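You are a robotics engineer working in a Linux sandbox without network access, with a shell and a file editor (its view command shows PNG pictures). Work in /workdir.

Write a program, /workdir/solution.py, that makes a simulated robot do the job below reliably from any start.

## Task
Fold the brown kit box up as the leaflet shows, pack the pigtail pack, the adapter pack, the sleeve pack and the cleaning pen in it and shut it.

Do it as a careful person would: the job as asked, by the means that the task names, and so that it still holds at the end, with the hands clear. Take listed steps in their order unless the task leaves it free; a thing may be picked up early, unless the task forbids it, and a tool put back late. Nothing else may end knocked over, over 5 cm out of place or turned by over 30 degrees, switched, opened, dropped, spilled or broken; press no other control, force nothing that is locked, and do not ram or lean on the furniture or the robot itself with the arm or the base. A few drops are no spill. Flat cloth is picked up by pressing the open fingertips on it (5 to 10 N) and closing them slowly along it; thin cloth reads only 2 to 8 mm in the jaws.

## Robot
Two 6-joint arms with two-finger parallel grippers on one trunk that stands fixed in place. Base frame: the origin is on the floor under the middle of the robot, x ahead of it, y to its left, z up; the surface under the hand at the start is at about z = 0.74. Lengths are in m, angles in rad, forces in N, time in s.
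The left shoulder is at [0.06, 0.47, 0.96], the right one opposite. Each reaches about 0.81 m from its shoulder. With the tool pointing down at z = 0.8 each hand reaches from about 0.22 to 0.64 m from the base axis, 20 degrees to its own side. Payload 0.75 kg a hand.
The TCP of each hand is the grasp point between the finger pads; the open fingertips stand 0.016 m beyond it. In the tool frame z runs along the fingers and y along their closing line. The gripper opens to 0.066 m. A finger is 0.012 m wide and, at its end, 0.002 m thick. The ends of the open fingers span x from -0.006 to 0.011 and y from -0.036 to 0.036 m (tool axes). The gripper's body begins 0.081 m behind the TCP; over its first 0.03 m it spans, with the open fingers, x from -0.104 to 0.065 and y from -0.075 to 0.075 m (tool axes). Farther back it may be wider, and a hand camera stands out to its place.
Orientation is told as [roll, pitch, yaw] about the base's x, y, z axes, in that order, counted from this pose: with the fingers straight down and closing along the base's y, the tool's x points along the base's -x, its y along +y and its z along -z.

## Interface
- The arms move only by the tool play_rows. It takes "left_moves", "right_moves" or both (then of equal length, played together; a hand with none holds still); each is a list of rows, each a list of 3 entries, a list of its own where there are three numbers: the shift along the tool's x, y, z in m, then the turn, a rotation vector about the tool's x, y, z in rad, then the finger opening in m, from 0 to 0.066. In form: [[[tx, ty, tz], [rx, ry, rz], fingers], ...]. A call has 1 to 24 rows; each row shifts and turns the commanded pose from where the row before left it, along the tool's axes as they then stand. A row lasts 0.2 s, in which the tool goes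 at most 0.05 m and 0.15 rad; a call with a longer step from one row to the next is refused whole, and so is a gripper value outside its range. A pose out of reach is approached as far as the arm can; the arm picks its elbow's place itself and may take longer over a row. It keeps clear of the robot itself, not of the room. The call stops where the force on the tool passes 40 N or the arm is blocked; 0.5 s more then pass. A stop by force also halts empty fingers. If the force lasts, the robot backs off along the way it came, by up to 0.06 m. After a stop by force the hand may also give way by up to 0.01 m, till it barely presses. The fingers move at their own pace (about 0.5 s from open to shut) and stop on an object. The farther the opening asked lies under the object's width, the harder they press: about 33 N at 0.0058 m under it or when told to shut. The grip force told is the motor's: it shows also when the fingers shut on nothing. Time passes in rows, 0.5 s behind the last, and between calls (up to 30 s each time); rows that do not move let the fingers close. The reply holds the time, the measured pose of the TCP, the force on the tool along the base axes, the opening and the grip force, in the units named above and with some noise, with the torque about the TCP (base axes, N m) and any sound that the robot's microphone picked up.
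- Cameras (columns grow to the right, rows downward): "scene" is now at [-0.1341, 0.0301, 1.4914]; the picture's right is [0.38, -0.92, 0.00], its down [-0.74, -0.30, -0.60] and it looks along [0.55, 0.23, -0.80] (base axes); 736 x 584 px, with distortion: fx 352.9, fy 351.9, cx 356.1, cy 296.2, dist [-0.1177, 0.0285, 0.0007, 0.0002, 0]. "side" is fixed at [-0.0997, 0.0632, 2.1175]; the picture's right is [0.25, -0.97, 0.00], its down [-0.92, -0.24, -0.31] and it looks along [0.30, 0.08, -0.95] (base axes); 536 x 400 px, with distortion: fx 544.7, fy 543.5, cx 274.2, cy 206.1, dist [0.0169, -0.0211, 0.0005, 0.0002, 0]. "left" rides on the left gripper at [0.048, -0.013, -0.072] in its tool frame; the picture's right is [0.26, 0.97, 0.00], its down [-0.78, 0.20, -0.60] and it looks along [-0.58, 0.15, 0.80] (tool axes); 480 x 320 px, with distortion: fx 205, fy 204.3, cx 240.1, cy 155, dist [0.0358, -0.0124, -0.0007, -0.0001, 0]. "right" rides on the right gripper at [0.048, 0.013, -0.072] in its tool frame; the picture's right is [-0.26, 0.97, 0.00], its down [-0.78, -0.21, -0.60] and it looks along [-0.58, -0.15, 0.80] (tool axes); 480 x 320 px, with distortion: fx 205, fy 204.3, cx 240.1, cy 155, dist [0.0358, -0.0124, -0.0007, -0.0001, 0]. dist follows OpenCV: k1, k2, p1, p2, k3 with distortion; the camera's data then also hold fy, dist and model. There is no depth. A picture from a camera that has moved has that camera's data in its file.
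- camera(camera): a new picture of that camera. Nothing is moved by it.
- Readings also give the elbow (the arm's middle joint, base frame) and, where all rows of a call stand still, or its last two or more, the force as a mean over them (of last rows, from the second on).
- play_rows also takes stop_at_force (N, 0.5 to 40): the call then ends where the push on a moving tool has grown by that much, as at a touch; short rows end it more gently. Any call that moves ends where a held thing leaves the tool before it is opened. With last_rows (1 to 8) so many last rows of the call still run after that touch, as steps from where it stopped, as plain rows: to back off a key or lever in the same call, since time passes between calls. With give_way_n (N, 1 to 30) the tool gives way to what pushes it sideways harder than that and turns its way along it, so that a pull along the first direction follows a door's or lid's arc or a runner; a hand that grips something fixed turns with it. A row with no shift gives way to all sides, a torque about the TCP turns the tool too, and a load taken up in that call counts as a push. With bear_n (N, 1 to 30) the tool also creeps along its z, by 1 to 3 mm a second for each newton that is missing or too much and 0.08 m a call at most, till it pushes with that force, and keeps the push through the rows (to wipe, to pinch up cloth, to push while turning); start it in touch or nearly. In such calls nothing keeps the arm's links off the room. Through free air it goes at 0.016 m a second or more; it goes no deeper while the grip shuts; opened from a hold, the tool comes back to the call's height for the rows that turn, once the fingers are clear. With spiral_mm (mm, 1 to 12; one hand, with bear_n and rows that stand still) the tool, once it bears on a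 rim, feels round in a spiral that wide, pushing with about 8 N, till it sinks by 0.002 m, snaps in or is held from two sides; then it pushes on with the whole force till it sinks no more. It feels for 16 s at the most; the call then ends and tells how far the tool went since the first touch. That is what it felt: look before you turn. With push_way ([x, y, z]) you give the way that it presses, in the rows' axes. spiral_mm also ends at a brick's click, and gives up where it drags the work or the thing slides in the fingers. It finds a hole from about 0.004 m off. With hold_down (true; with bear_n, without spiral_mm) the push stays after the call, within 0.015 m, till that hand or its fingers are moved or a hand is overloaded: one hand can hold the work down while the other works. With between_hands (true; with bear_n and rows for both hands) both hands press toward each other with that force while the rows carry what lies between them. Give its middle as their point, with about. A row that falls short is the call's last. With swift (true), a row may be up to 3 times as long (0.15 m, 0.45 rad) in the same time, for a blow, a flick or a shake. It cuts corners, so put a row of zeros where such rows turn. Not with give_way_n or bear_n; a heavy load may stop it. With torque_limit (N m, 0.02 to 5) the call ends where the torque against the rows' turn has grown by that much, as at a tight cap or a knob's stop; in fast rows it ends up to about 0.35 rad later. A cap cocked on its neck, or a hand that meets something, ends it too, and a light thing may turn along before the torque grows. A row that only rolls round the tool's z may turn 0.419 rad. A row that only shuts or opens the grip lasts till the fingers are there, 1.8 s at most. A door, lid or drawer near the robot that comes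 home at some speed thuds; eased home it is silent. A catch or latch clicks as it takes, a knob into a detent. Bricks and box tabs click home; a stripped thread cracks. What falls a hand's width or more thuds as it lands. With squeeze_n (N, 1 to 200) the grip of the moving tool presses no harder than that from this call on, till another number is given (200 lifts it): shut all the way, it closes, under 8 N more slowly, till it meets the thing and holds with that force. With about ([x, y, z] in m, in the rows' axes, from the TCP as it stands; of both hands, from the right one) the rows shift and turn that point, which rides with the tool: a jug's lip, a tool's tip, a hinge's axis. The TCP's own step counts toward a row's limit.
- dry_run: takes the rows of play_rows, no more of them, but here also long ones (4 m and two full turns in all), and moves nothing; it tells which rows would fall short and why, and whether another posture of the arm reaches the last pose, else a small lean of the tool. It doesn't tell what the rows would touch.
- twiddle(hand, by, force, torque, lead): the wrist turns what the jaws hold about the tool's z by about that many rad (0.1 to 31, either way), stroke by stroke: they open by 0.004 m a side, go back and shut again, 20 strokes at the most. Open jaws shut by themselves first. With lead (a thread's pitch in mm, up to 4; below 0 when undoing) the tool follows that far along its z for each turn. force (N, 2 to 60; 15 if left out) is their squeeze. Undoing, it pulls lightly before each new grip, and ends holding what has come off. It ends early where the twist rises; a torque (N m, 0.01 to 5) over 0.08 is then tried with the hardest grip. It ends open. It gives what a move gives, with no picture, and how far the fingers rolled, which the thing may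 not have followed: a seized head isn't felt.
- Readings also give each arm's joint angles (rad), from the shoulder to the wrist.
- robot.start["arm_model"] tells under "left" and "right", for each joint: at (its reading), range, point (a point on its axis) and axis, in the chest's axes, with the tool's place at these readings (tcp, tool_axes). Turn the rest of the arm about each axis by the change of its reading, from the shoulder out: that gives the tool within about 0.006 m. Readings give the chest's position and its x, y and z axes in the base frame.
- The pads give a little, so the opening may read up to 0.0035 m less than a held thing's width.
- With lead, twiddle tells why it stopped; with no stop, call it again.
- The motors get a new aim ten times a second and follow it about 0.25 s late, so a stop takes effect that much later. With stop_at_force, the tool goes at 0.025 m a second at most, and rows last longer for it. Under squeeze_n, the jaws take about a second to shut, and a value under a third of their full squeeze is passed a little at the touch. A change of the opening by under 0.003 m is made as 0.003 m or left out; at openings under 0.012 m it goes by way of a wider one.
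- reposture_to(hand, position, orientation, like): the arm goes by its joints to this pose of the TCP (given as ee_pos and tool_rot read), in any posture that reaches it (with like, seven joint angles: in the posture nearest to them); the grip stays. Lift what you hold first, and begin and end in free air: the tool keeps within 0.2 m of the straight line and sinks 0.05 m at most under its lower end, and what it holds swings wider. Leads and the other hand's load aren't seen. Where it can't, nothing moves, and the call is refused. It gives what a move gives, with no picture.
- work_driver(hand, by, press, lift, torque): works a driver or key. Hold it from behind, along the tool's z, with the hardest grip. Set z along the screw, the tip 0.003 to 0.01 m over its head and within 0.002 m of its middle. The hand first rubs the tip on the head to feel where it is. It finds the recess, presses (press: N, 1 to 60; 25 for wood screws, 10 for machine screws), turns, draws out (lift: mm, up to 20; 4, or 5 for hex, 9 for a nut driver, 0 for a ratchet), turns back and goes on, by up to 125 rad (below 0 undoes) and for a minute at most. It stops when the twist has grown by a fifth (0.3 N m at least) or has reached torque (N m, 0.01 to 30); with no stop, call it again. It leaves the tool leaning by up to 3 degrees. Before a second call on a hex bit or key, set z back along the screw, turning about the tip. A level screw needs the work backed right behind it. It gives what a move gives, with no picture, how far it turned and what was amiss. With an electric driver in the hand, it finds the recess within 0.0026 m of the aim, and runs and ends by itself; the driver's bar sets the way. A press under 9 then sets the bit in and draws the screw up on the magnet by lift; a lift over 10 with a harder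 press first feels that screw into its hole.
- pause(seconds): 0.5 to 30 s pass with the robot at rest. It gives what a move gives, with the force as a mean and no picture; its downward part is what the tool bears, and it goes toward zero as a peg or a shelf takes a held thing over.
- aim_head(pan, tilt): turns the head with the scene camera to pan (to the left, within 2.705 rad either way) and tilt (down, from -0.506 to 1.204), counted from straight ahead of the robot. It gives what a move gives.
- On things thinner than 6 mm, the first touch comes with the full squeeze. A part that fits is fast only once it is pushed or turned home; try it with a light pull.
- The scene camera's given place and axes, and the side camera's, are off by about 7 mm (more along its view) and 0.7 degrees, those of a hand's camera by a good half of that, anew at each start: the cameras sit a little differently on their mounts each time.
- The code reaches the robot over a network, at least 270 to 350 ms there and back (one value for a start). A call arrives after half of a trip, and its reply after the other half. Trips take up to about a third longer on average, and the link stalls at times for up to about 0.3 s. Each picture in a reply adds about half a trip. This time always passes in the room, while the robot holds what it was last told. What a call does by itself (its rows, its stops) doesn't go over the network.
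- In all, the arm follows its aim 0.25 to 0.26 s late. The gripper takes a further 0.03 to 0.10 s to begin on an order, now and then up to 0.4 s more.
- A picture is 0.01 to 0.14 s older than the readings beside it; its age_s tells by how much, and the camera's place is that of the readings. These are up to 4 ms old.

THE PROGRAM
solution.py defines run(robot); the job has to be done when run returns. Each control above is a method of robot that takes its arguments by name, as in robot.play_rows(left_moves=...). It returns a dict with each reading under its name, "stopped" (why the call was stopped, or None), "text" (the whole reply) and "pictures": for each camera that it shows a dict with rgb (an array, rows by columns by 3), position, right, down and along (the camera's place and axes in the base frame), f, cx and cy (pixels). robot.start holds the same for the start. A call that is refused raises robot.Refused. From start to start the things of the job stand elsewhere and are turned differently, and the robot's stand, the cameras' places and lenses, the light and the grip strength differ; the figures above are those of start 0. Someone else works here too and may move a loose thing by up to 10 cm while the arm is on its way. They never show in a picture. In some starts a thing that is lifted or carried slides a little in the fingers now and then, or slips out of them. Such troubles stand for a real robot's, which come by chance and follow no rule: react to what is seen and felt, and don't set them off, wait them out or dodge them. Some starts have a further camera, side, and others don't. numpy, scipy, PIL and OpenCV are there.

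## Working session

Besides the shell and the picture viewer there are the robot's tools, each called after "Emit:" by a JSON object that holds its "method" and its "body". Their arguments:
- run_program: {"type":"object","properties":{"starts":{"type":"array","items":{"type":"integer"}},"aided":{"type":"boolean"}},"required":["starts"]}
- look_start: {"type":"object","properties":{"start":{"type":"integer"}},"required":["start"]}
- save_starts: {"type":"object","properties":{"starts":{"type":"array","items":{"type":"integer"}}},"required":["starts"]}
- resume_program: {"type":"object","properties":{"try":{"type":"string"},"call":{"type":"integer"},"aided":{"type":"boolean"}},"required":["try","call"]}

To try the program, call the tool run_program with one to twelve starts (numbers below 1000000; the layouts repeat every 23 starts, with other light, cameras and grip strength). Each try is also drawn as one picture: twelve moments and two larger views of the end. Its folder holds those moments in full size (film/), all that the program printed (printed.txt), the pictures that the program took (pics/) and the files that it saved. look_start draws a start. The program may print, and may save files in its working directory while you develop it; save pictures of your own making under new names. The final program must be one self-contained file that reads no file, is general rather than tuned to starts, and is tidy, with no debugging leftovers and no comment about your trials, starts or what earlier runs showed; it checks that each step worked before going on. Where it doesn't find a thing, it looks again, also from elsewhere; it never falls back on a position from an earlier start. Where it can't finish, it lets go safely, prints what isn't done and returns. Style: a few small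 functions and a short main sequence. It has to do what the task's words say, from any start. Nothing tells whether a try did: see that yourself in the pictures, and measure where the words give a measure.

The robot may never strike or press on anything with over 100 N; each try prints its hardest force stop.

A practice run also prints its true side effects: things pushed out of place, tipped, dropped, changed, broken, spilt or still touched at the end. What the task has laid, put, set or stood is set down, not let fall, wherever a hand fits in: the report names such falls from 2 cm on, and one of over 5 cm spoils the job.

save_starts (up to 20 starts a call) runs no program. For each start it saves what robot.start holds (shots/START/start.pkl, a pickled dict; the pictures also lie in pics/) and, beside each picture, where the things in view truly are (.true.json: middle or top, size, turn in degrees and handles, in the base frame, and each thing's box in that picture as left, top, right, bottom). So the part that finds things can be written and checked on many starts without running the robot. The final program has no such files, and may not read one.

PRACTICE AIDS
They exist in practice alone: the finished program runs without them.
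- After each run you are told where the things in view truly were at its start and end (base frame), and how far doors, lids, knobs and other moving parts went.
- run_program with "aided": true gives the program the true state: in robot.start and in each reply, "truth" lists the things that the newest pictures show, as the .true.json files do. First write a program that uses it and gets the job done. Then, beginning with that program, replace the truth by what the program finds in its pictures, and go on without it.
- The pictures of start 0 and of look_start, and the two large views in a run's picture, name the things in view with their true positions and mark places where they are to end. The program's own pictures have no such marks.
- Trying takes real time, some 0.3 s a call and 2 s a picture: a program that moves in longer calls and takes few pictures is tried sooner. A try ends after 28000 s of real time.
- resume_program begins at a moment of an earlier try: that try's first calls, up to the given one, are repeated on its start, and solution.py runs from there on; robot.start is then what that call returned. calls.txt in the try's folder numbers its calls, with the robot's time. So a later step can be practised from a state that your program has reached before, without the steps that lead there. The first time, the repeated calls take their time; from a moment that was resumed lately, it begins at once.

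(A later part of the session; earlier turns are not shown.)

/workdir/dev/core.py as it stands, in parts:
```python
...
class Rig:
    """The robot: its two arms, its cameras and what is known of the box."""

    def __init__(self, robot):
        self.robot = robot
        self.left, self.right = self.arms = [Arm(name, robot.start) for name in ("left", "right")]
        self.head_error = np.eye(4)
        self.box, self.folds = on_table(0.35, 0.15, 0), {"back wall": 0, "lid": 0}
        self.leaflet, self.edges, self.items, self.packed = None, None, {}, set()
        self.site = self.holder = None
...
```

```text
truly, parts that move: brown kit box right side turns from 90 (shut) to 0 (open) degrees: 0 at the start, 0 to 134 on the way, 89.3 at the end; brown kit box right back ear turns from 90 (shut) to 0 (open) degrees: 0 at the start, 0 to 172 on the way, 89.5 at the end; brown kit box back wall turns from 90 (shut) to 0 (open) degrees: -0 at the start, -2.4 to 90.5 on the way, 87.6 at the end; brown kit box right front ear turns from 90 (shut) to 0 (open) degrees: -0 at the start, -0 to 121.7 on the way, 89.6 at the end; brown kit box front wall turns from 90 (shut) to 0 (open) degrees: -0 at the start, -0.1 to 90.5 on the way, 89.5 at the end; brown kit box wall top turns from 90 (shut) to 0 (open) degrees: -0 at the start, -0.1 to 103.5 on the way, 90.3 at the end; brown kit box right lid wing turns from 90 (shut) to 0 (open) degrees: 0 at the start, 0 to 172 on the way, 93.3 at the end; brown kit box left side turns from 90 (shut) to 0 (open) degrees: 0 at the start, 0 to 139.7 on the way, 89.3 at the end
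The box is folded, packed and shut.

start 226: the program ran to its end; ended at 1448 s after 720 calls; force stops 1, the hardest at 40 N; side effects: none; picture: runs/131_start226/film.png
truly, at the start (base frame, m): brown kit box middle [0.372, 0.156, 0.741], turned 9.0 degrees; pigtail pack middle [0.601, -0.181, 0.75], turned -88.0 degrees; brown kit box inside top [0.372, 0.158, 0.743], turned 9.0 degrees; adapter pack middle [0.521, -0.093, 0.751], turned -91.0 degrees; sleeve pack middle [0.381, -0.241, 0.749], turned 167.0 degrees; cleaning pen middle [0.428, -0.13, 0.749], turned 6.0 degrees; brown kit box inner wall middle [0.4, -0.019, 0.741], turned to -0.0 degrees (shut 90.0, open 0.0); brown kit box wall top middle [0.396, 0.01, 0.741], turned to -0.0 degrees (shut 90.0, open 0.0); brown kit box front wall middle [0.391, 0.039, 0.741], turned to -0.0 degrees (shut 90.0, open 0.0); brown kit box left front ear middle [0.274, 0.021, 0.741], turned to -0.0 degrees (shut 90.0, open 0.0); brown kit box left side middle [0.255, 0.137, 0.741], turned to 0.0 degrees (shut 90.0, open 0.0); brown kit box right front ear middle [0.507, 0.059, 0.741], turned to -0.0 degrees (shut 90.0, open 0.0); brown kit box left back ear middle [0.236, 0.253, 0.741], turned to 0.0 degrees (shut 90.0, open 0.0); brown kit box back wall middle [0.353, 0.273, 0.741], turned to -0.0 degrees (shut 90.0, open 0.0); brown kit box right side middle [0.488, 0.175, 0.741], turned to 0.0 degrees (shut 90.0, open 0.0); brown kit box left lid wing middle [0.227, 0.37, 0.741], turned to 0.0 degrees (shut 90.0, open 0.0)
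truly, at the end (base frame, m): brown kit box middle [0.372, -0.095, 0.741], turned 0.0 degrees; pigtail pack middle [0.333, -0.12, 0.753], turned -91.0 degrees; brown kit box inside top [0.372, -0.093, 0.743], turned 0.0 degrees; adapter pack middle [0.334, -0.052, 0.754], turned -91.0 degrees; sleeve pack middle [0.414, -0.123, 0.752], turned 88.0 degrees; cleaning pen middle [0.381, -0.048, 0.752], turned 89.0 degrees; brown kit box wall top middle [0.372, -0.184, 0.795], turned to 86.0 degrees (shut 90.0, open 0.0); brown kit box left front ear middle [0.309, -0.184, 0.768], turned to 89.6 degrees (shut 90.0, open 0.0); brown kit box front wall middle [0.372, -0.187, 0.768], turned to 89.5 degrees (shut 90.0, open 0.0); brown kit box inner wall middle [0.372, -0.18, 0.769], turned to 93.2 degrees (shut 90.0, open 0.0); brown kit box lid flap middle [0.372, -0.175, 0.771], turned to 86.9 degrees (shut 90.0, open 0.0); brown kit box right front ear middle [0.434, -0.184, 0.768], turned to 89.6 degrees (shut 90.0, open 0.0); brown kit box left lid wing middle [0.286, -0.091, 0.773], turned to 93.3 degrees (shut 90.0, open 0.0); brown kit box lid middle [0.371, -0.088, 0.794], turned to 92.9 degrees (shut 90.0, open 0.0); brown kit box left side middle [0.28, -0.095, 0.768], turned to 89.4 degrees (shut 90.0, open 0.0); brown kit box right lid wing middle [0.457, -0.091, 0.773], turned to 93.1 degrees (shut 90.0, open 0.0)
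truly, parts that move: brown kit box inner wall turns from 90 (shut) to 0 (open) degrees: -0 at the start, -0.1 to 108.9 on the way, 93.2 at the end; brown kit box wall top turns from 90 (shut) to 0 (open) degrees: -0 at the start, -0.2 to 97.5 on the way, 86 at the end; brown kit box front wall turns from 90 (shut) to 0 (open) degrees: -0 at the start, -0.1 to 94.5 on the way, 89.5 at the end; brown kit box left front ear turns from 90 (shut) to 0 (open) degrees: -0 at the start, -10.5 to 118 on the way, 89.6 at the end; brown kit box left side turns from 90 (shut) to 0 (open) degrees: 0 at the start, 0 to 140.5 on the way, 89.4 at the end; brown kit box right front ear turns from 90 (shut) to 0 (open) degrees: -0 at the start, -0 to 124.7 on the way, 89.6 at the end; brown kit box left back ear turns from 90 (shut) to 0 (open) degrees: 0 at the start, -10.5 to 167.9 on the way, 89.6 at the end; brown kit box back wall turns from 90 (shut) to 0 (open) degrees: -0 at the start, -0.7 to 90.5 on the way, 87.7 at the end
The box is folded, packed and shut.

start 227: the program ran to its end; ended at 1609 s after 765 calls; force stops 3, the hardest at 40 N; side effects: none; picture: runs/131_start227/film.png
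truly, at the start (base frame, m): brown kit box middle [0.302, 0.184, 0.741], turned 17.0 degrees; pigtail pack middle [0.436, -0.204, 0.75], turned 178.0 degrees; brown kit box inside top [0.301, 0.186, 0.743], turned 17.0 degrees; adapter pack middle [0.484, -0.047, 0.751], turned 163.0 degrees; sleeve pack middle [0.235, -0.113, 0.749], turned -51.0 degrees; cleaning pen middle [0.321, -0.085, 0.749], turned -51.0 degrees; brown kit box inner wall middle [0.354, 0.015, 0.741], turned to -0.0 degrees (shut 90.0, open 0.0); brown kit box wall top middle [0.345, 0.043, 0.741], turned to -0.0 degrees (shut 90.0, open 0.0); brown kit box front wall middle [0.336, 0.071, 0.741], turned to -0.0 degrees (shut 90.0, open 0.0); brown kit box left front ear middle [0.223, 0.038, 0.741], turned to -0.0 degrees (shut 90.0, open 0.0); brown kit box right side middle [0.415, 0.219, 0.741], turned to 0.0 degrees (shut 90.0, open 0.0); brown kit box right front ear middle [0.449, 0.107, 0.741], turned to -0.0 degrees (shut 90.0, open 0.0); brown kit box left side middle [0.189, 0.15, 0.741], turned to 0.0 degrees (shut 90.0, open 0.0); brown kit box back wall middle [0.267, 0.298, 0.741], turned to -0.0 degrees (shut 90.0, open 0.0); brown kit box right back ear middle [0.38, 0.331, 0.741], turned to 0.0 degrees (shut 90.0, open 0.0); brown kit box left back ear middle [0.154, 0.262, 0.741], turned to 0.0 degrees (shut 90.0, open 0.0)
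truly, at the end (base frame, m): brown kit box middle [0.376, -0.102, 0.741], turned -1.0 degrees; pigtail pack middle [0.339, -0.132, 0.753], turned 89.0 degrees; brown kit box inside top [0.376, -0.1, 0.743], turned -1.0 degrees; adapter pack middle [0.345, -0.06, 0.754], turned -92.0 degrees; sleeve pack middle [0.421, -0.134, 0.752], turned -92.0 degrees; cleaning pen middle [0.385, -0.086, 0.752], turned -91.0 degrees; brown kit box wall top middle [0.375, -0.191, 0.794], turned to 90.8 degrees (shut 90.0, open 0.0); brown kit box left front ear middle [0.313, -0.19, 0.768], turned to 89.6 degrees (shut 90.0, open 0.0); brown kit box front wall middle [0.375, -0.194, 0.768], turned to 89.5 degrees (shut 90.0, open 0.0); brown kit box inner wall middle [0.375, -0.187, 0.768], turned to 88.4 degrees (shut 90.0, open 0.0); brown kit box lid flap middle [0.375, -0.182, 0.771], turned to 86.9 degrees (shut 90.0, open 0.0); brown kit box right front ear middle [0.438, -0.191, 0.768], turned to 89.6 degrees (shut 90.0, open 0.0); brown kit box left lid wing middle [0.29, -0.097, 0.773], turned to 93.7 degrees (shut 90.0, open 0.0); brown kit box left side middle [0.284, -0.101, 0.768], turned to 89.4 degrees (shut 90.0, open 0.0); brown kit box lid middle [0.376, -0.095, 0.794], turned to 92.9 degrees (shut 90.0, open 0.0); leaflet middle [0.621, 0.261, 0.873], turned -99.0 degrees
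truly, parts that move: brown kit box inner wall turns from 90 (shut) to 0 (open) degrees: -0 at the start, -0.2 to 109.5 on the way, 88.4 at the end; brown kit box wall top turns from 90 (shut) to 0 (open) degrees: -0 at the start, -0.2 to 109.8 on the way, 90.8 at the end; brown kit box front wall turns from 90 (shut) to 0 (open) degrees: -0 at the start, -0.1 to 92.7 on the way, 89.5 at the end; brown kit box left front ear turns from 90 (shut) to 0 (open) degrees: -0 at the start, -9.2 to 122.6 on the way, 89.6 at the end; brown kit box right side turns from 90 (shut) to 0 (open) degrees: 0 at the start, 0 to 135.5 on the way, 89.4 at the end; brown kit box right front ear turns from 90 (shut) to 0 (open) degrees: -0 at the start, -1.8 to 127.6 on the way, 89.6 at the end; brown kit box left side turns from 90 (shut) to 0 (open) degrees: 0 at the start, 0 to 139.9 on the way, 89.4 at the end; brown kit box back wall turns from 90 (shut) to 0 (open) degrees: -0 at the start, -2.8 to 90.5 on the way, 87.7 at the end
The box is folded, packed and shut.

start 228: the program ran to its end; ended at 1529 s after 720 calls; force stops 2, the hardest at 40 N; side effects: none; picture: runs/131_start228/film.png
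truly, at the start (base frame, m): brown kit box middle [0.351, 0.104, 0.741], turned 30.0 degrees; pigtail pack middle [0.627, -0.14, 0.75], turned -125.0 degrees; brown kit box inside top [0.35, 0.106, 0.743], turned 30.0 degrees; adapter pack middle [0.491, -0.155, 0.751], turned -27.0 degrees; sleeve pack middle [0.238, -0.246, 0.749], turned 4.0 degrees; cleaning pen middle [0.375, -0.203, 0.749], turned 151.0 degrees; brown kit box left side middle [0.249, 0.045, 0.741], turned to 0.0 degrees (shut 90.0, open 0.0); brown kit box front wall middle [0.41, 0.002, 0.741], turned to -0.0 degrees (shut 90.0, open 0.0); brown kit box back wall middle [0.292, 0.207, 0.741], turned to -0.0 degrees (shut 90.0, open 0.0); brown kit box right side middle [0.453, 0.164, 0.741], turned to 0.0 degrees (shut 90.0, open 0.0); brown kit box wall top middle [0.425, -0.024, 0.741], turned to -0.0 degrees (shut 90.0, open 0.0); brown kit box left front ear middle [0.308, -0.056, 0.741], turned to -0.0 degrees (shut 90.0, open 0.0); brown kit box left back ear middle [0.19, 0.147, 0.741], turned to 0.0 degrees (shut 90.0, open 0.0); brown kit box inner wall middle [0.44, -0.049, 0.741], turned to -0.0 degrees (shut 90.0, open 0.0); brown kit box right front ear middle [0.512, 0.062, 0.741], turned to -0.0 degrees (shut 90.0, open 0.0); brown kit box right back ear middle [0.394, 0.265, 0.741], turned to 0.0 degrees (shut 90.0, open 0.0)
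truly, at the end (base frame, m): brown kit box middle [0.371, -0.101, 0.741], turned -3.0 degrees; pigtail pack middle [0.334, -0.132, 0.753], turned -93.0 degrees; brown kit box inside top [0.372, -0.1, 0.743], turned -3.0 degrees; adapter pack middle [0.34, -0.054, 0.754], turned -93.0 degrees; sleeve pack middle [0.415, -0.135, 0.752], turned -95.0 degrees; cleaning pen middle [0.381, -0.07, 0.752], turned 86.0 degrees; brown kit box wall top middle [0.366, -0.19, 0.794], turned to 92.1 degrees (shut 90.0, open 0.0); brown kit box left front ear middle [0.304, -0.186, 0.768], turned to 89.6 degrees (shut 90.0, open 0.0); brown kit box front wall middle [0.366, -0.193, 0.768], turned to 89.5 degrees (shut 90.0, open 0.0); brown kit box lid flap middle [0.367, -0.182, 0.772], turned to 87.2 degrees (shut 90.0, open 0.0); brown kit box inner wall middle [0.367, -0.186, 0.768], turned to 87.1 degrees (shut 90.0, open 0.0); brown kit box right front ear middle [0.429, -0.193, 0.768], turned to 89.6 degrees (shut 90.0, open 0.0); brown kit box lid middle [0.372, -0.094, 0.794], turned to 92.5 degrees (shut 90.0, open 0.0); brown kit box left lid wing middle [0.286, -0.093, 0.774], turned to 94.1 degrees (shut 90.0, open 0.0); brown kit box left side middle [0.28, -0.096, 0.768], turned to 89.4 degrees (shut 90.0, open 0.0)
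truly, parts that move: brown kit box left side turns from 90 (shut) to 0 (open) degrees: 0 at the start, 0 to 140.6 on the way, 89.4 at the end; brown kit box front wall turns from 90 (shut) to 0 (open) degrees: -0 at the start, -0.1 to 92.3 on the way, 89.5 at the end; brown kit box back wall turns from 90 (shut) to 0 (open) degrees: -0 at the start, -2.1 to 90.4 on the way, 87.6 at the end; brown kit box right side turns from 90 (shut) to 0 (open) degrees: 0 at the start, 0 to 134.4 on the way, 89.4 at the end; brown kit box wall top turns from 90 (shut) to 0 (open) degrees: -0 at the start, -0.2 to 108.5 on the way, 92.1 at the end; brown kit box left front ear turns from 90 (shut) to 0 (open) degrees: -0 at the start, -10.8 to 119.2 on the way, 89.6 at the end; brown kit box left back ear turns from 90 (shut) to 0 (open) degrees: 0 at the start, -10.8 to 165.1 on the way, 89.5 at the end; brown kit box inner wall turns from 90 (shut) to 0 (open) degrees: -0 at the start, -0.2 to 110.1 on the way, 87.1 at the end
The box is folded, packed and shut.

start 229: the program ran to its end; ended at 1583 s after 789 calls; force stops 1, the hardest at 40 N; side effects: none; picture: runs/131_start229/film.png
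truly, at the start (base frame, m): brown kit box middle [0.314, 0.131, 0.741], turned -14.0 degrees; pigtail pack middle [0.517, 0.057, 0.75], turned -16.0 degrees; brown kit box inside top [0.314, 0.132, 0.743], turned -14.0 degrees; adapter pack middle [0.507, -0.029, 0.751], turned 19.0 degrees; sleeve pack middle [0.311, -0.098, 0.749], turned 165.0 degrees; cleaning pen middle [0.383, -0.191, 0.749], turned -33.0 degrees; brown kit box inner wall middle [0.272, -0.042, 0.741], turned to -0.0 degrees (shut 90.0, open 0.0); brown kit box wall top middle [0.279, -0.013, 0.741], turned to -0.0 degrees (shut 90.0, open 0.0); brown kit box right front ear middle [0.401, -0.011, 0.741], turned to -0.0 degrees (shut 90.0, open 0.0); brown kit box front wall middle [0.286, 0.016, 0.741], turned to -0.0 degrees (shut 90.0, open 0.0); brown kit box left side middle [0.199, 0.159, 0.741], turned to 0.0 degrees (shut 90.0, open 0.0); brown kit box left front ear middle [0.171, 0.045, 0.741], turned to -0.0 degrees (shut 90.0, open 0.0); brown kit box back wall middle [0.342, 0.246, 0.741], turned to -0.0 degrees (shut 90.0, open 0.0); brown kit box right side middle [0.429, 0.103, 0.741], turned to 0.0 degrees (shut 90.0, open 0.0); brown kit box left back ear middle [0.227, 0.273, 0.741], turned to 0.0 degrees (shut 90.0, open 0.0); brown kit box right back ear middle [0.457, 0.217, 0.741], turned to 0.0 degrees (shut 90.0, open 0.0)
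truly, at the end (base frame, m): brown kit box middle [0.378, -0.1, 0.741], turned -2.0 degrees; pigtail pack middle [0.341, -0.125, 0.753], turned -94.0 degrees; brown kit box inside top [0.378, -0.098, 0.743], turned -2.0 degrees; adapter pack middle [0.346, -0.057, 0.754], turned 86.0 degrees; sleeve pack middle [0.42, -0.133, 0.752], turned 87.0 degrees; cleaning pen middle [0.387, -0.079, 0.752], turned -94.0 degrees; brown kit box wall top middle [0.375, -0.188, 0.794], turned to 91.8 degrees (shut 90.0, open 0.0); brown kit box left front ear middle [0.312, -0.185, 0.768], turned to 89.6 degrees (shut 90.0, open 0.0); brown kit box front wall middle [0.374, -0.191, 0.768], turned to 89.5 degrees (shut 90.0, open 0.0); brown kit box lid flap middle [0.375, -0.18, 0.772], turned to 87.2 degrees (shut 90.0, open 0.0); brown kit box inner wall middle [0.375, -0.184, 0.768], turned to 87.4 degrees (shut 90.0, open 0.0); brown kit box right front ear middle [0.437, -0.191, 0.768], turned to 89.6 degrees (shut 90.0, open 0.0); brown kit box lid middle [0.379, -0.092, 0.794], turned to 92.6 degrees (shut 90.0, open 0.0); brown kit box left lid wing middle [0.293, -0.092, 0.773], turned to 93.6 degrees (shut 90.0, open 0.0); brown kit box left side middle [0.287, -0.096, 0.768], turned to 89.4 degrees (shut 90.0, open 0.0); brown kit box right lid wing middle [0.464, -0.1, 0.773], turned to 93.0 degrees (shut 90.0, open 0.0)
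truly, parts that move: brown kit box inner wall turns from 90 (shut) to 0 (open) degrees: -0 at the start, -2 to 105.5 on the way, 87.4 at the end; brown kit box wall top turns from 90 (shut) to 0 (open) degrees: -0 at the start, -0.2 to 115.4 on the way, 91.8 at the end; brown kit box right front ear turns from 90 (shut) to 0 (open) degrees: -0 at the start, -1.4 to 122.1 on the way, 89.6 at the end; brown kit box front wall turns from 90 (shut) to 0 (open) degrees: -0 at the start, -0 to 92.6 on the way, 89.5 at the end; brown kit box left side turns from 90 (shut) to 0 (open) degrees: 0 at the start, 0 to 141 on the way, 89.4 at the end; brown kit box left front ear turns from 90 (shut) to 0 (open) degrees: -0 at the start, -11.6 to 116.6 on the way, 89.6 at the end; brown kit box back wall turns from 90 (shut) to 0 (open) degrees: -0 at the start, -1.8 to 90.4 on the way, 87.6 at the end; brown kit box right side turns from 90 (shut) to 0 (open) degrees: 0 at the start, 0 to 135 on the way, 89.4 at the end
The box is folded, packed and shut.

start 230: the program ran to its end; ended at 1494 s after 726 calls; force stops 2, the hardest at 40 N; side effects: none; picture: runs/131_start230/film.png
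truly, at the start (base frame, m): brown kit box middle [0.378, 0.22, 0.741], turned -21.0 degrees; pigtail pack middle [0.481, -0.012, 0.75], turned -12.0 degrees; brown kit box inside top [0.379, 0.221, 0.743], turned -21.0 degrees; adapter pack middle [0.443, -0.102, 0.751], turned 118.0 degrees; sleeve pack middle [0.244, -0.035, 0.749], turned -13.0 degrees; cleaning pen middle [0.29, -0.108, 0.749], turned 3.0 degrees; brown kit box back wall middle [0.42, 0.33, 0.741], turned to -0.0 degrees (shut 90.0, open 0.0); brown kit box left side middle [0.267, 0.262, 0.741], turned to 0.0 degrees (shut 90.0, open 0.0); brown kit box inner wall middle [0.315, 0.054, 0.741], turned to -0.0 degrees (shut 90.0, open 0.0); brown kit box left back ear middle [0.31, 0.372, 0.741], turned to 0.0 degrees (shut 90.0, open 0.0); brown kit box right side middle [0.488, 0.178, 0.741], turned to 0.0 degrees (shut 90.0, open 0.0); brown kit box right back ear middle [0.53, 0.287, 0.741], turned to 0.0 degrees (shut 90.0, open 0.0); brown kit box front wall middle [0.336, 0.109, 0.741], turned to -0.0 degrees (shut 90.0, open 0.0); brown kit box wall top middle [0.325, 0.081, 0.741], turned to -0.0 degrees (shut 90.0, open 0.0); brown kit box right front ear middle [0.446, 0.068, 0.741], turned to -0.0 degrees (shut 90.0, open 0.0); brown kit box lid middle [0.46, 0.436, 0.741], turned to 0.0 degrees (shut 90.0, open 0.0)
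truly, at the end (base frame, m): brown kit box middle [0.376, -0.096, 0.741], turned 0.0 degrees; pigtail pack middle [0.341, -0.12, 0.753], turned -92.0 degrees; brown kit box inside top [0.376, -0.094, 0.743], turned 0.0 degrees; adapter pack middle [0.342, -0.046, 0.754], turned 89.0 degrees; sleeve pack middle [0.417, -0.123, 0.752], turned -91.0 degrees; cleaning pen middle [0.387, -0.072, 0.752], turned -90.0 degrees; brown kit box wall top middle [0.375, -0.184, 0.794], turned to 91.7 degrees (shut 90.0, open 0.0); brown kit box left front ear middle [0.312, -0.184, 0.768], turned to 89.6 degrees (shut 90.0, open 0.0); brown kit box front wall middle [0.375, -0.188, 0.768], turned to 89.5 degrees (shut 90.0, open 0.0); brown kit box inner wall middle [0.375, -0.181, 0.768], turned to 87.5 degrees (shut 90.0, open 0.0); brown kit box lid flap middle [0.375, -0.176, 0.77], turned to 86.7 degrees (shut 90.0, open 0.0); brown kit box right front ear middle [0.437, -0.185, 0.768], turned to 89.6 degrees (shut 90.0, open 0.0); brown kit box left lid wing middle [0.29, -0.091, 0.772], turned to 93.7 degrees (shut 90.0, open 0.0); brown kit box left side middle [0.284, -0.095, 0.768], turned to 89.4 degrees (shut 90.0, open 0.0); brown kit box lid middle [0.376, -0.089, 0.793], turned to 93.1 degrees (shut 90.0, open 0.0)
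truly, parts that move: brown kit box back wall turns from 90 (shut) to 0 (open) degrees: -0 at the start, -1.5 to 90.4 on the way, 87.7 at the end; brown kit box left side turns from 90 (shut) to 0 (open) degrees: 0 at the start, 0 to 139.8 on the way, 89.4 at the end; brown kit box inner wall turns from 90 (shut) to 0 (open) degrees: -0 at the start, -1 to 105 on the way, 87.5 at the end; brown kit box left back ear turns from 90 (shut) to 0 (open) degrees: 0 at the start, -9.4 to 166.8 on the way, 89.5 at the end; brown kit box right side turns from 90 (shut) to 0 (open) degrees: 0 at the start, 0 to 134.8 on the way, 89.4 at the end; brown kit box right back ear turns from 90 (shut) to 0 (open) degrees: 0 at the start, -1.2 to 170.8 on the way, 89.5 at the end; brown kit box front wall turns from 90 (shut) to 0 (open) degrees: -0 at the start, -0.1 to 92.5 on the way, 89.5 at the end; brown kit box wall top turns from 90 (shut) to 0 (open) degrees: -0 at the start, -0.2 to 118 on the way, 91.7 at the end
The box is folded, packed and shut.

start 231: the program ran to its end; ended at 1569 s after 770 calls; force stops 2, the hardest at 40 N; side effects: none; picture: runs/131_start231/film.png
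truly, at the start (base frame, m): brown kit box middle [0.419, 0.138, 0.741], turned -15.0 degrees; pigtail pack middle [0.556, -0.209, 0.75], turned 132.0 degrees; brown kit box inside top [0.42, 0.14, 0.743], turned -15.0 degrees; adapter pack middle [0.514, -0.115, 0.751], turned -15.0 degrees; sleeve pack middle [0.373, -0.144, 0.749], turned -89.0 degrees; cleaning pen middle [0.264, -0.143, 0.749], turned -105.0 degrees; brown kit box inner wall middle [0.374, -0.033, 0.741], turned to -0.0 degrees (shut 90.0, open 0.0); brown kit box wall top middle [0.381, -0.005, 0.741], turned to -0.0 degrees (shut 90.0, open 0.0); brown kit box front wall middle [0.389, 0.024, 0.741], turned to -0.0 degrees (shut 90.0, open 0.0); brown kit box left front ear middle [0.275, 0.055, 0.741], turned to -0.0 degrees (shut 90.0, open 0.0); brown kit box left side middle [0.305, 0.169, 0.741], turned to 0.0 degrees (shut 90.0, open 0.0); brown kit box right front ear middle [0.503, -0.005, 0.741], turned to -0.0 degrees (shut 90.0, open 0.0); brown kit box right side middle [0.534, 0.108, 0.741], turned to 0.0 degrees (shut 90.0, open 0.0); brown kit box back wall middle [0.449, 0.253, 0.741], turned to -0.0 degrees (shut 90.0, open 0.0); brown kit box left back ear middle [0.335, 0.282, 0.741], turned to 0.0 degrees (shut 90.0, open 0.0); brown kit box right back ear middle [0.563, 0.222, 0.741], turned to 0.0 degrees (shut 90.0, open 0.0)
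truly, at the end (base frame, m): brown kit box middle [0.38, -0.102, 0.741], turned 2.0 degrees; pigtail pack middle [0.344, -0.127, 0.753], turned 89.0 degrees; brown kit box inside top [0.38, -0.101, 0.743], turned 2.0 degrees; adapter pack middle [0.345, -0.058, 0.754], turned 91.0 degrees; sleeve pack middle [0.426, -0.133, 0.752], turned -89.0 degrees; cleaning pen middle [0.389, -0.084, 0.752], turned -88.0 degrees; brown kit box wall top middle [0.384, -0.191, 0.795], turned to 90.2 degrees (shut 90.0, open 0.0); brown kit box left front ear middle [0.322, -0.193, 0.768], turned to 89.6 degrees (shut 90.0, open 0.0); brown kit box front wall middle [0.384, -0.194, 0.768], turned to 89.5 degrees (shut 90.0, open 0.0); brown kit box inner wall middle [0.384, -0.187, 0.768], turned to 89.1 degrees (shut 90.0, open 0.0); brown kit box lid flap middle [0.384, -0.182, 0.766], turned to 85.6 degrees (shut 90.0, open 0.0); brown kit box right front ear middle [0.446, -0.188, 0.768], turned to 89.6 degrees (shut 90.0, open 0.0); brown kit box left side middle [0.289, -0.106, 0.768], turned to 89.6 degrees (shut 90.0, open 0.0); brown kit box left lid wing middle [0.294, -0.102, 0.771], turned to 93.4 degrees (shut 90.0, open 0.0); brown kit box lid middle [0.38, -0.095, 0.791], turned to 94.2 degrees (shut 90.0, open 0.0)
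truly, parts that move: brown kit box inner wall turns from 90 (shut) to 0 (open) degrees: -0 at the start, -0.1 to 109.8 on the way, 89.1 at the end; brown kit box wall top turns from 90 (shut) to 0 (open) degrees: -0 at the start, -0.1 to 103.2 on the way, 90.2 at the end; brown kit box front wall turns from 90 (shut) to 0 (open) degrees: -0 at the start, -0.1 to 92.9 on the way, 89.5 at the end; brown kit box left front ear turns from 90 (shut) to 0 (open) degrees: -0 at the start, -6.1 to 120 on the way, 89.6 at the end; brown kit box left side turns from 90 (shut) to 0 (open) degrees: 0 at the start, 0 to 138.2 on the way, 89.6 at the end; brown kit box right front ear turns from 90 (shut) to 0 (open) degrees: -0 at the start, -0.1 to 122.1 on the way, 89.6 at the end; brown kit box right side turns from 90 (shut) to 0 (open) degrees: 0 at the start, 0 to 134.1 on the way, 89.6 at the end; brown kit box back wall turns from 90 (shut) to 0 (open) degrees: -0 at the start, -1.4 to 90.4 on the way, 87.8 at the end
The box is folded, packed and shut.

start 236: the program ran to its end; ended at 2266 s after 1057 calls; force stops 2, the hardest at 40 N; side effects: none; picture: runs/131_start236/film.png
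truly, at the start (base frame, m): brown kit box middle [0.318, 0.203, 0.741], turned 25.0 degrees; pigtail pack middle [0.599, -0.069, 0.75], turned 142.0 degrees; brown kit box inside top [0.317, 0.205, 0.743], turned 25.0 degrees; adapter pack middle [0.494, -0.012, 0.751], turned 74.0 degrees; sleeve pack middle [0.241, -0.071, 0.749], turned 107.0 degrees; cleaning pen middle [0.378, -0.127, 0.749], turned 47.0 degrees; brown kit box right side middle [0.425, 0.254, 0.741], turned to 0.0 degrees (shut 90.0, open 0.0); brown kit box back wall middle [0.268, 0.311, 0.741], turned to -0.0 degrees (shut 90.0, open 0.0); brown kit box front wall middle [0.368, 0.096, 0.741], turned to -0.0 degrees (shut 90.0, open 0.0); brown kit box right back ear middle [0.375, 0.36, 0.741], turned to 0.0 degrees (shut 90.0, open 0.0); brown kit box right front ear middle [0.475, 0.147, 0.741], turned to -0.0 degrees (shut 90.0, open 0.0); brown kit box left side middle [0.211, 0.153, 0.741], turned to 0.0 degrees (shut 90.0, open 0.0); brown kit box wall top middle [0.381, 0.069, 0.741], turned to -0.0 degrees (shut 90.0, open 0.0); brown kit box inner wall middle [0.393, 0.043, 0.741], turned to -0.0 degrees (shut 90.0, open 0.0); brown kit box left front ear middle [0.261, 0.047, 0.741], turned to -0.0 degrees (shut 90.0, open 0.0); brown kit box left back ear middle [0.161, 0.26, 0.741], turned to 0.0 degrees (shut 90.0, open 0.0)
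truly, at the end (base frame, m): brown kit box middle [0.314, 0.069, 0.741], turned -23.0 degrees; pigtail pack middle [0.273, 0.044, 0.753], turned 76.0 degrees; brown kit box inside top [0.315, 0.071, 0.743], turned -23.0 degrees; adapter pack middle [0.263, 0.099, 0.768], turned 82.0 degrees; sleeve pack middle [0.341, 0.018, 0.752], turned 66.0 degrees; cleaning pen middle [0.344, 0.099, 0.752], turned 66.0 degrees; brown kit box lid flap middle [0.347, 0.146, 0.962], turned to 67.9 degrees (shut 90.0, open 0.0); brown kit box left lid wing middle [0.259, 0.202, 0.872], turned to 41.2 degrees (shut 90.0, open 0.0); brown kit box lid middle [0.359, 0.174, 0.87], turned to 42.8 degrees (shut 90.0, open 0.0); brown kit box left back ear middle [0.278, 0.177, 0.778], turned to 98.5 degrees (shut 90.0, open 0.0); brown kit box right lid wing middle [0.448, 0.12, 0.872], turned to 41.1 degrees (shut 90.0, open 0.0); brown kit box back wall middle [0.357, 0.168, 0.763], turned to 53.4 degrees (shut 90.0, open 0.0); brown kit box left side middle [0.22, 0.11, 0.766], turned to 66.0 degrees (shut 90.0, open 0.0); brown kit box right back ear middle [0.418, 0.117, 0.778], turned to 96.0 degrees (shut 90.0, open 0.0); brown kit box inner wall middle [0.267, -0.041, 0.796], turned to 54.9 degrees (shut 90.0, open 0.0); brown kit box wall top middle [0.26, -0.056, 0.774], turned to 45.0 degrees (shut 90.0, open 0.0)
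truly, parts that move: brown kit box right side turns from 90 (shut) to 0 (open) degrees: 0 at the start, 0 to 135.1 on the way, 64.8 at the end; brown kit box back wall turns from 90 (shut) to 0 (open) degrees: -0 at the start, -2 to 95.1 on the way, 53.4 at the end; brown kit box front wall turns from 90 (shut) to 0 (open) degrees: -0 at the start, -0.1 to 93.9 on the way, 32.6 at the end; brown kit box right back ear turns from 90 (shut) to 0 (open) degrees: 0 at the start, -1.3 to 172 on the way, 96 at the end; brown kit box right front ear turns from 90 (shut) to 0 (open) degrees: -0 at the start, -1.3 to 123.8 on the way, 67.7 at the end; brown kit box left side turns from 90 (shut) to 0 (open) degrees: 0 at the start, 0 to 139.2 on the way, 66 at the end; brown kit box wall top turns from 90 (shut) to 0 (open) degrees: -0 at the start, -0.2 to 98.3 on the way, 45 at the end; brown kit box inner wall turns from 90 (shut) to 0 (open) degrees: -0 at the start, -0.2 to 110.5 on the way, 54.9 at the end
Could not crease the wall top: the right hand does not reach [0.378 0.055 0.802].
Could not fold the near wing: the left hand was stopped: out of reach.
Could not shut the box: the flap does not go in.
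Could not shut the box: the lid has not come over the tray.
Could not shut the box: the lid has not come over the tray.
Could not shut the box: the lid has not come over the tray.
Not done: shut the box, check the front wall

start 242: the program ran to its end; ended at 1454 s after 705 calls; force stops 1, the hardest at 40 N; side effects: none; picture: runs/131_start242/film.png
truly, at the start (base frame, m): brown kit box middle [0.375, 0.16, 0.741], turned 11.0 degrees; pigtail pack middle [0.317, -0.119, 0.75], turned 172.0 degrees; brown kit box inside top [0.375, 0.162, 0.743], turned 11.0 degrees; adapter pack middle [0.568, -0.152, 0.751], turned 118.0 degrees; sleeve pack middle [0.394, -0.238, 0.749], turned 94.0 degrees; cleaning pen middle [0.237, -0.176, 0.749], turned -106.0 degrees; brown kit box front wall middle [0.398, 0.044, 0.741], turned to -0.0 degrees (shut 90.0, open 0.0); brown kit box left front ear middle [0.282, 0.021, 0.741], turned to -0.0 degrees (shut 90.0, open 0.0); brown kit box wall top middle [0.404, 0.015, 0.741], turned to -0.0 degrees (shut 90.0, open 0.0); brown kit box left side middle [0.259, 0.137, 0.741], turned to 0.0 degrees (shut 90.0, open 0.0); brown kit box inner wall middle [0.41, -0.014, 0.741], turned to -0.0 degrees (shut 90.0, open 0.0); brown kit box right front ear middle [0.514, 0.068, 0.741], turned to -0.0 degrees (shut 90.0, open 0.0); brown kit box right side middle [0.491, 0.183, 0.741], turned to 0.0 degrees (shut 90.0, open 0.0); brown kit box back wall middle [0.352, 0.276, 0.741], turned to -0.0 degrees (shut 90.0, open 0.0); brown kit box left back ear middle [0.236, 0.252, 0.741], turned to 0.0 degrees (shut 90.0, open 0.0); leaflet middle [0.638, 0.142, 0.873], turned -90.0 degrees
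truly, at the end (base frame, m): brown kit box middle [0.377, -0.104, 0.741], turned -2.0 degrees; pigtail pack middle [0.335, -0.128, 0.753], turned -94.0 degrees; brown kit box inside top [0.377, -0.102, 0.743], turned -2.0 degrees; adapter pack middle [0.343, -0.053, 0.754], turned 89.0 degrees; sleeve pack middle [0.418, -0.139, 0.752], turned 88.0 degrees; cleaning pen middle [0.389, -0.066, 0.752], turned 89.0 degrees; brown kit box wall top middle [0.375, -0.192, 0.794], turned to 91.8 degrees (shut 90.0, open 0.0); brown kit box left front ear middle [0.312, -0.19, 0.768], turned to 89.6 degrees (shut 90.0, open 0.0); brown kit box front wall middle [0.375, -0.195, 0.768], turned to 89.5 degrees (shut 90.0, open 0.0); brown kit box lid flap middle [0.375, -0.184, 0.772], turned to 87.3 degrees (shut 90.0, open 0.0); brown kit box inner wall middle [0.375, -0.188, 0.768], turned to 87.4 degrees (shut 90.0, open 0.0); brown kit box right front ear middle [0.437, -0.194, 0.768], turned to 89.6 degrees (shut 90.0, open 0.0); brown kit box lid middle [0.377, -0.096, 0.794], turned to 92.4 degrees (shut 90.0, open 0.0); brown kit box left lid wing middle [0.292, -0.098, 0.774], turned to 94.0 degrees (shut 90.0, open 0.0); brown kit box left side middle [0.285, -0.101, 0.768], turned to 89.4 degrees (shut 90.0, open 0.0)
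truly, parts that move: brown kit box front wall turns from 90 (shut) to 0 (open) degrees: -0 at the start, -0.1 to 92.6 on the way, 89.5 at the end; brown kit box left front ear turns from 90 (shut) to 0 (open) degrees: -0 at the start, -8.7 to 116.2 on the way, 89.6 at the end; brown kit box wall top turns from 90 (shut) to 0 (open) degrees: -0 at the start, -0.2 to 105 on the way, 91.8 at the end; brown kit box left side turns from 90 (shut) to 0 (open) degrees: 0 at the start, 0 to 139.6 on the way, 89.4 at the end; brown kit box inner wall turns from 90 (shut) to 0 (open) degrees: -0 at the start, -0.2 to 109.8 on the way, 87.4 at the end; brown kit box right front ear turns from 90 (shut) to 0 (open) degrees: -0 at the start, -1 to 124.6 on the way, 89.6 at the end; brown kit box right side turns from 90 (shut) to 0 (open) degrees: 0 at the start, 0 to 134.7 on the way, 89.4 at the end; brown kit box back wall turns from 90 (shut) to 0 (open) degrees: -0 at the start, -0.8 to 90.4 on the way, 87.6 at the end
The box is folded, packed and shut.

start 464: the program ran to its end; ended at 1311 s after 611 calls; force stops 0; side effects: none; picture: runs/131_start464/film.png
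truly, at the start (base frame, m): brown kit box middle [0.272, 0.097, 0.741], turned 32.0 degrees; pigtail pack middle [0.601, 0.156, 0.75], turned 158.0 degrees; brown kit box inside top [0.271, 0.099, 0.743], turned 32.0 degrees; adapter pack middle [0.544, -0.007, 0.751], turned 178.0 degrees; sleeve pack middle [0.568, -0.162, 0.749], turned 116.0 degrees; cleaning pen middle [0.45, -0.175, 0.749], turned -73.0 degrees; brown kit box right side middle [0.372, 0.16, 0.741], turned to 0.0 degrees (shut 90.0, open 0.0); brown kit box right back ear middle [0.309, 0.259, 0.741], turned to 0.0 degrees (shut 90.0, open 0.0); leaflet middle [0.424, 0.419, 0.873], turned -36.0 degrees; brown kit box back wall middle [0.209, 0.197, 0.741], turned to -0.0 degrees (shut 90.0, open 0.0); brown kit box right front ear middle [0.434, 0.06, 0.741], turned to -0.0 degrees (shut 90.0, open 0.0); brown kit box right lid wing middle [0.238, 0.353, 0.741], turned to 0.0 degrees (shut 90.0, open 0.0); brown kit box front wall middle [0.335, -0.003, 0.741], turned to -0.0 degrees (shut 90.0, open 0.0); brown kit box inner wall middle [0.366, -0.053, 0.741], turned to -0.0 degrees (shut 90.0, open 0.0); brown kit box left front ear middle [0.234, -0.065, 0.741], turned to -0.0 degrees (shut 90.0, open 0.0); brown kit box wall top middle [0.35, -0.028, 0.741], turned to -0.0 degrees (shut 90.0, open 0.0)
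truly, at the end (base frame, m): brown kit box middle [0.341, 0.036, 0.741], turned 25.0 degrees; pigtail pack middle [0.319, -0.003, 0.753], turned 117.0 degrees; brown kit box inside top [0.34, 0.037, 0.743], turned 25.0 degrees; adapter pack middle [0.19, -0.105, 0.057], turned -12.0 degrees; sleeve pack middle [0.393, 0.025, 0.752], turned 115.0 degrees; cleaning pen middle [0.34, 0.053, 0.752], turned -64.0 degrees; leaflet middle [0.427, 0.424, 0.873], turned -35.0 degrees; brown kit box lid flap middle [0.198, 0.344, 0.742], turned to 1.3 degrees (shut 90.0, open 0.0); brown kit box right lid wing middle [0.34, 0.294, 0.742], turned to 0.1 degrees (shut 90.0, open 0.0); brown kit box lid middle [0.244, 0.246, 0.741], turned to -0.0 degrees (shut 90.0, open 0.0); brown kit box left lid wing middle [0.144, 0.203, 0.742], turned to 0.0 degrees (shut 90.0, open 0.0); brown kit box right back ear middle [0.36, 0.142, 0.768], turned to 89.7 degrees (shut 90.0, open 0.0); brown kit box back wall middle [0.291, 0.143, 0.741], turned to 0.0 degrees (shut 90.0, open 0.0); brown kit box left back ear middle [0.246, 0.091, 0.768], turned to 86.1 degrees (shut 90.0, open 0.0); brown kit box left front ear middle [0.322, -0.071, 0.768], turned to 89.6 degrees (shut 90.0, open 0.0); brown kit box wall top middle [0.378, -0.044, 0.794], turned to 93.4 degrees (shut 90.0, open 0.0)
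truly, parts that move: brown kit box right side turns from 90 (shut) to 0 (open) degrees: 0 at the start, 0 to 134.8 on the way, 89.8 at the end; brown kit box right back ear turns from 90 (shut) to 0 (open) degrees: 0 at the start, -1.3 to 172 on the way, 89.7 at the end; brown kit box back wall turns from 90 (shut) to 0 (open) degrees: -0 at the start, -2.9 to 0.3 on the way, 0 at the end; brown kit box right front ear turns from 90 (shut) to 0 (open) degrees: -0 at the start, -1.3 to 125.1 on the way, 89.6 at the end; brown kit box right lid wing turns from 90 (shut) to 0 (open) degrees: 0 at the start, -0.3 to 0.1 on the way, 0.1 at the end; brown kit box front wall turns from 90 (shut) to 0 (open) degrees: -0 at the start, -0.3 to 99.8 on the way, 89.5 at the end; brown kit box inner wall turns from 90 (shut) to 0 (open) degrees: -0 at the start, -0 to 112.3 on the way, 85.8 at the end; brown kit box left front ear turns from 90 (shut) to 0 (open) degrees: -0 at the start, -8 to 122 on the way, 89.6 at the end
Could not lock the front wall: the right hand was stopped: stopped in row 3 (right hand): the held thing left the tool; the commanded pose is now the measured one.
Could not pack the items: the adapter pack is out of reach.
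Could not pack the items: not found: adapter pack.
Could not pack the items: not found: adapter pack.
Could not pack the items: not found: adapter pack.
Not done: pack the items, fold the flap, fold the far wing, fold the near wing, raise the lid, shut the box, check the front wall
```

```bash
cd /workdir; cp solution.py old/solution_131.py; ls runs/131_start236/film runs/131_start464/film runs/131_start223/film | tr '\n' ' '; python3 dev/t42.py 131_start236 640 1100 4 2
```

```text
runs/131_start223/film: 00_0s.png 01_1067s.png 02_1474s.png 03_1600s.png 04_1754s.png 05_1816s.png 06_1893s.png 07_1980s.png 08_2058s.png 09_2105s.png 10_2179s.png 11_2227s.png  runs/131_start236/film: 00_0s.png 01_1030s.png 02_1255s.png 03_1450s.png 04_1568s.png 05_1694s.png 06_1748s.png 07_1848s.png 08_1933s.png 09_2097s.png 10_2196s.png 11_2266s.png  runs/131_start464/film: 00_0s.png 01_181s.png 02_442s.png 03_604s.png 04_752s.png 05_869s.png 06_999s.png 07_1064s.png 08_1155s.png 09_1171s.png 10_1255s.png 11_1311s.png 16
```

View /workdir/dev/a.png

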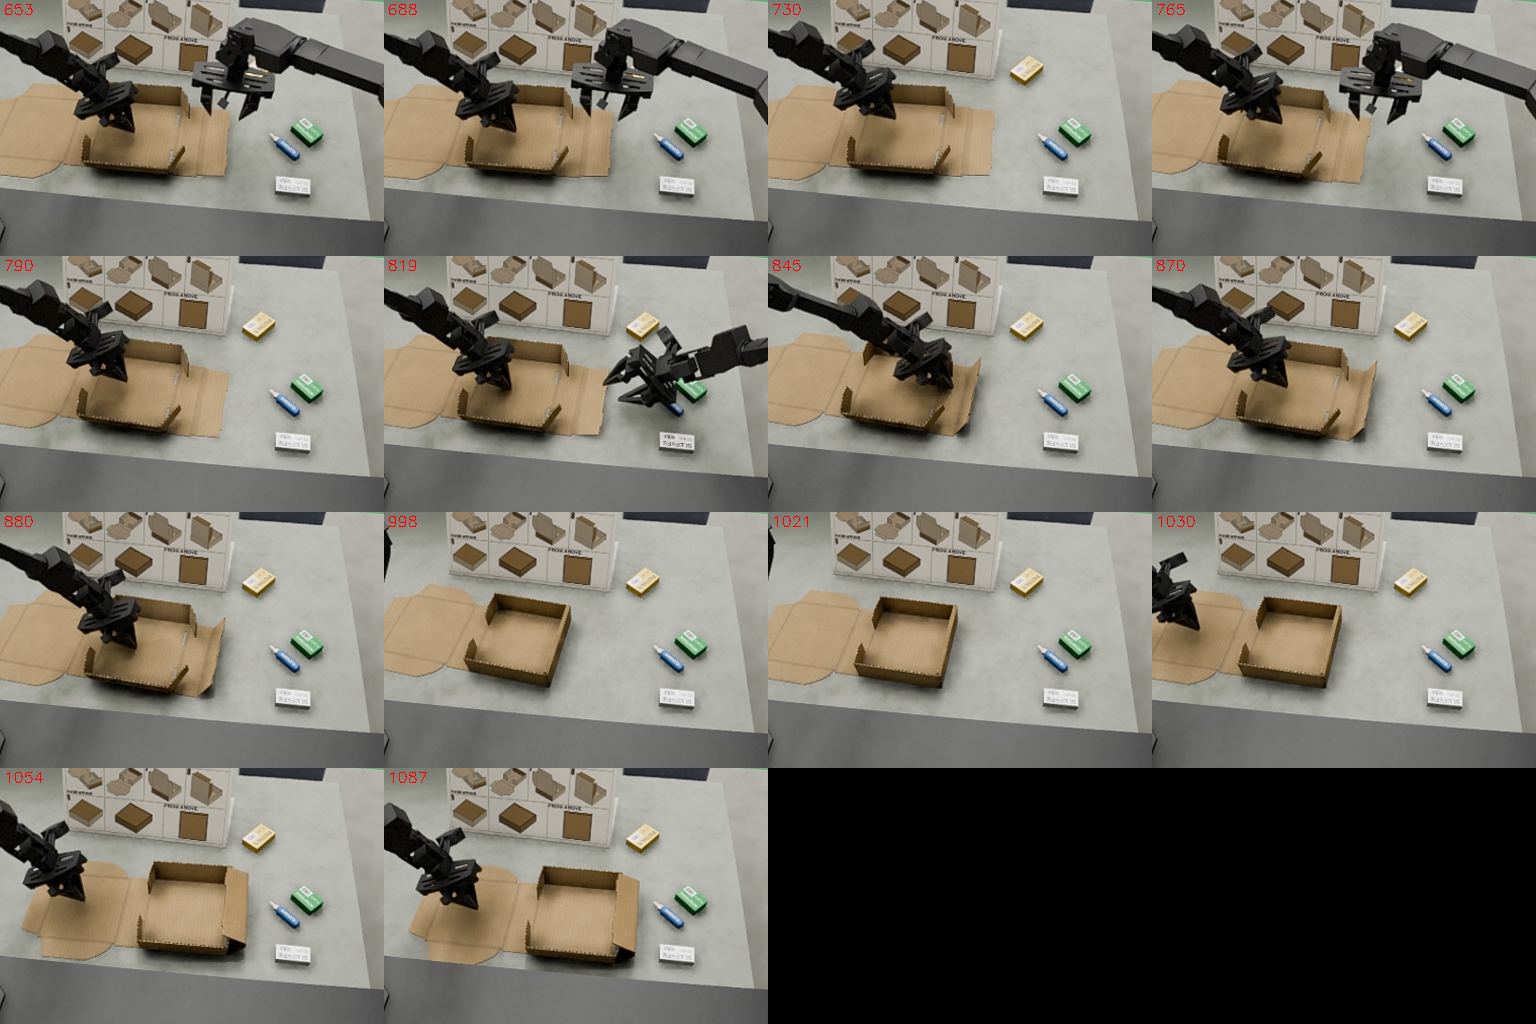

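View /workdir/runs/131_start464/film.png

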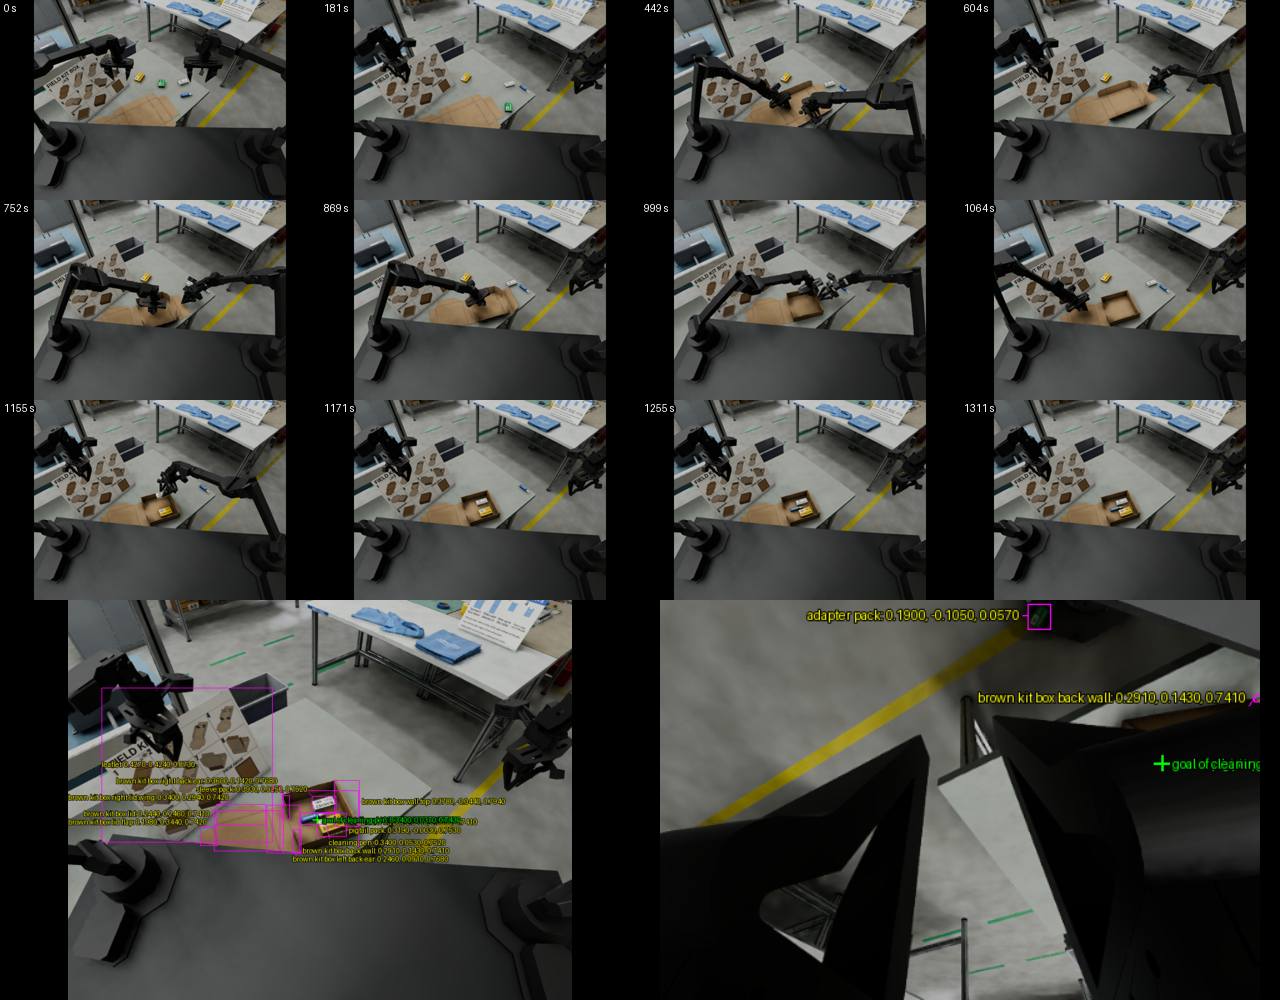

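```bash
cd /workdir; python3 dev/t42.py 131_start464 80 300 4 1; cat runs/131_start464/calls.txt | awk '$2>80 && $2<260' | tr '\n' ';' | sed 's/ s play_rows//g; s/ s camera/c/g' | cut -c1-1500
```

```text
16
41 82.2;42 86.0;43 86.4c;44 89.3;45 90.8;46 92.7;47 96.1;48 96.4c;49 100.0;50 103.9;51 105.3;52 107.6;53 109.0;54 111.6;55 113.7;56 118.0;57 118.4c;58 121.9;59 125.5;60 127.0;61 129.3;62 130.6;63 133.4;64 135.5;65 139.4;66 139.8c;67 143.3;68 146.8;69 148.3;70 150.6;71 151.8;72 154.5;73 156.5;74 160.2;75 160.5c;76 164.2;77 167.2;78 168.6;79 170.9;80 172.2;81 175.1;82 177.2;83 180.8;84 181.2c;85 184.8;86 187.7;87 189.2;88 191.6;89 192.9;90 195.8;91 197.8;92 201.5;93 201.8c;94 205.4;95 208.2;96 209.7;97 211.9;98 213.1;99 215.9;100 218.0;101 221.6;102 221.9c;103 225.5;104 228.6;105 230.0;106 232.3;107 233.6;108 236.5;109 238.6;110 241.9;111 242.2c;112 245.3;113 248.6;114 250.4;115 250.8c;116 253.8;117 255.4;118 258.6;119 259.9;
```

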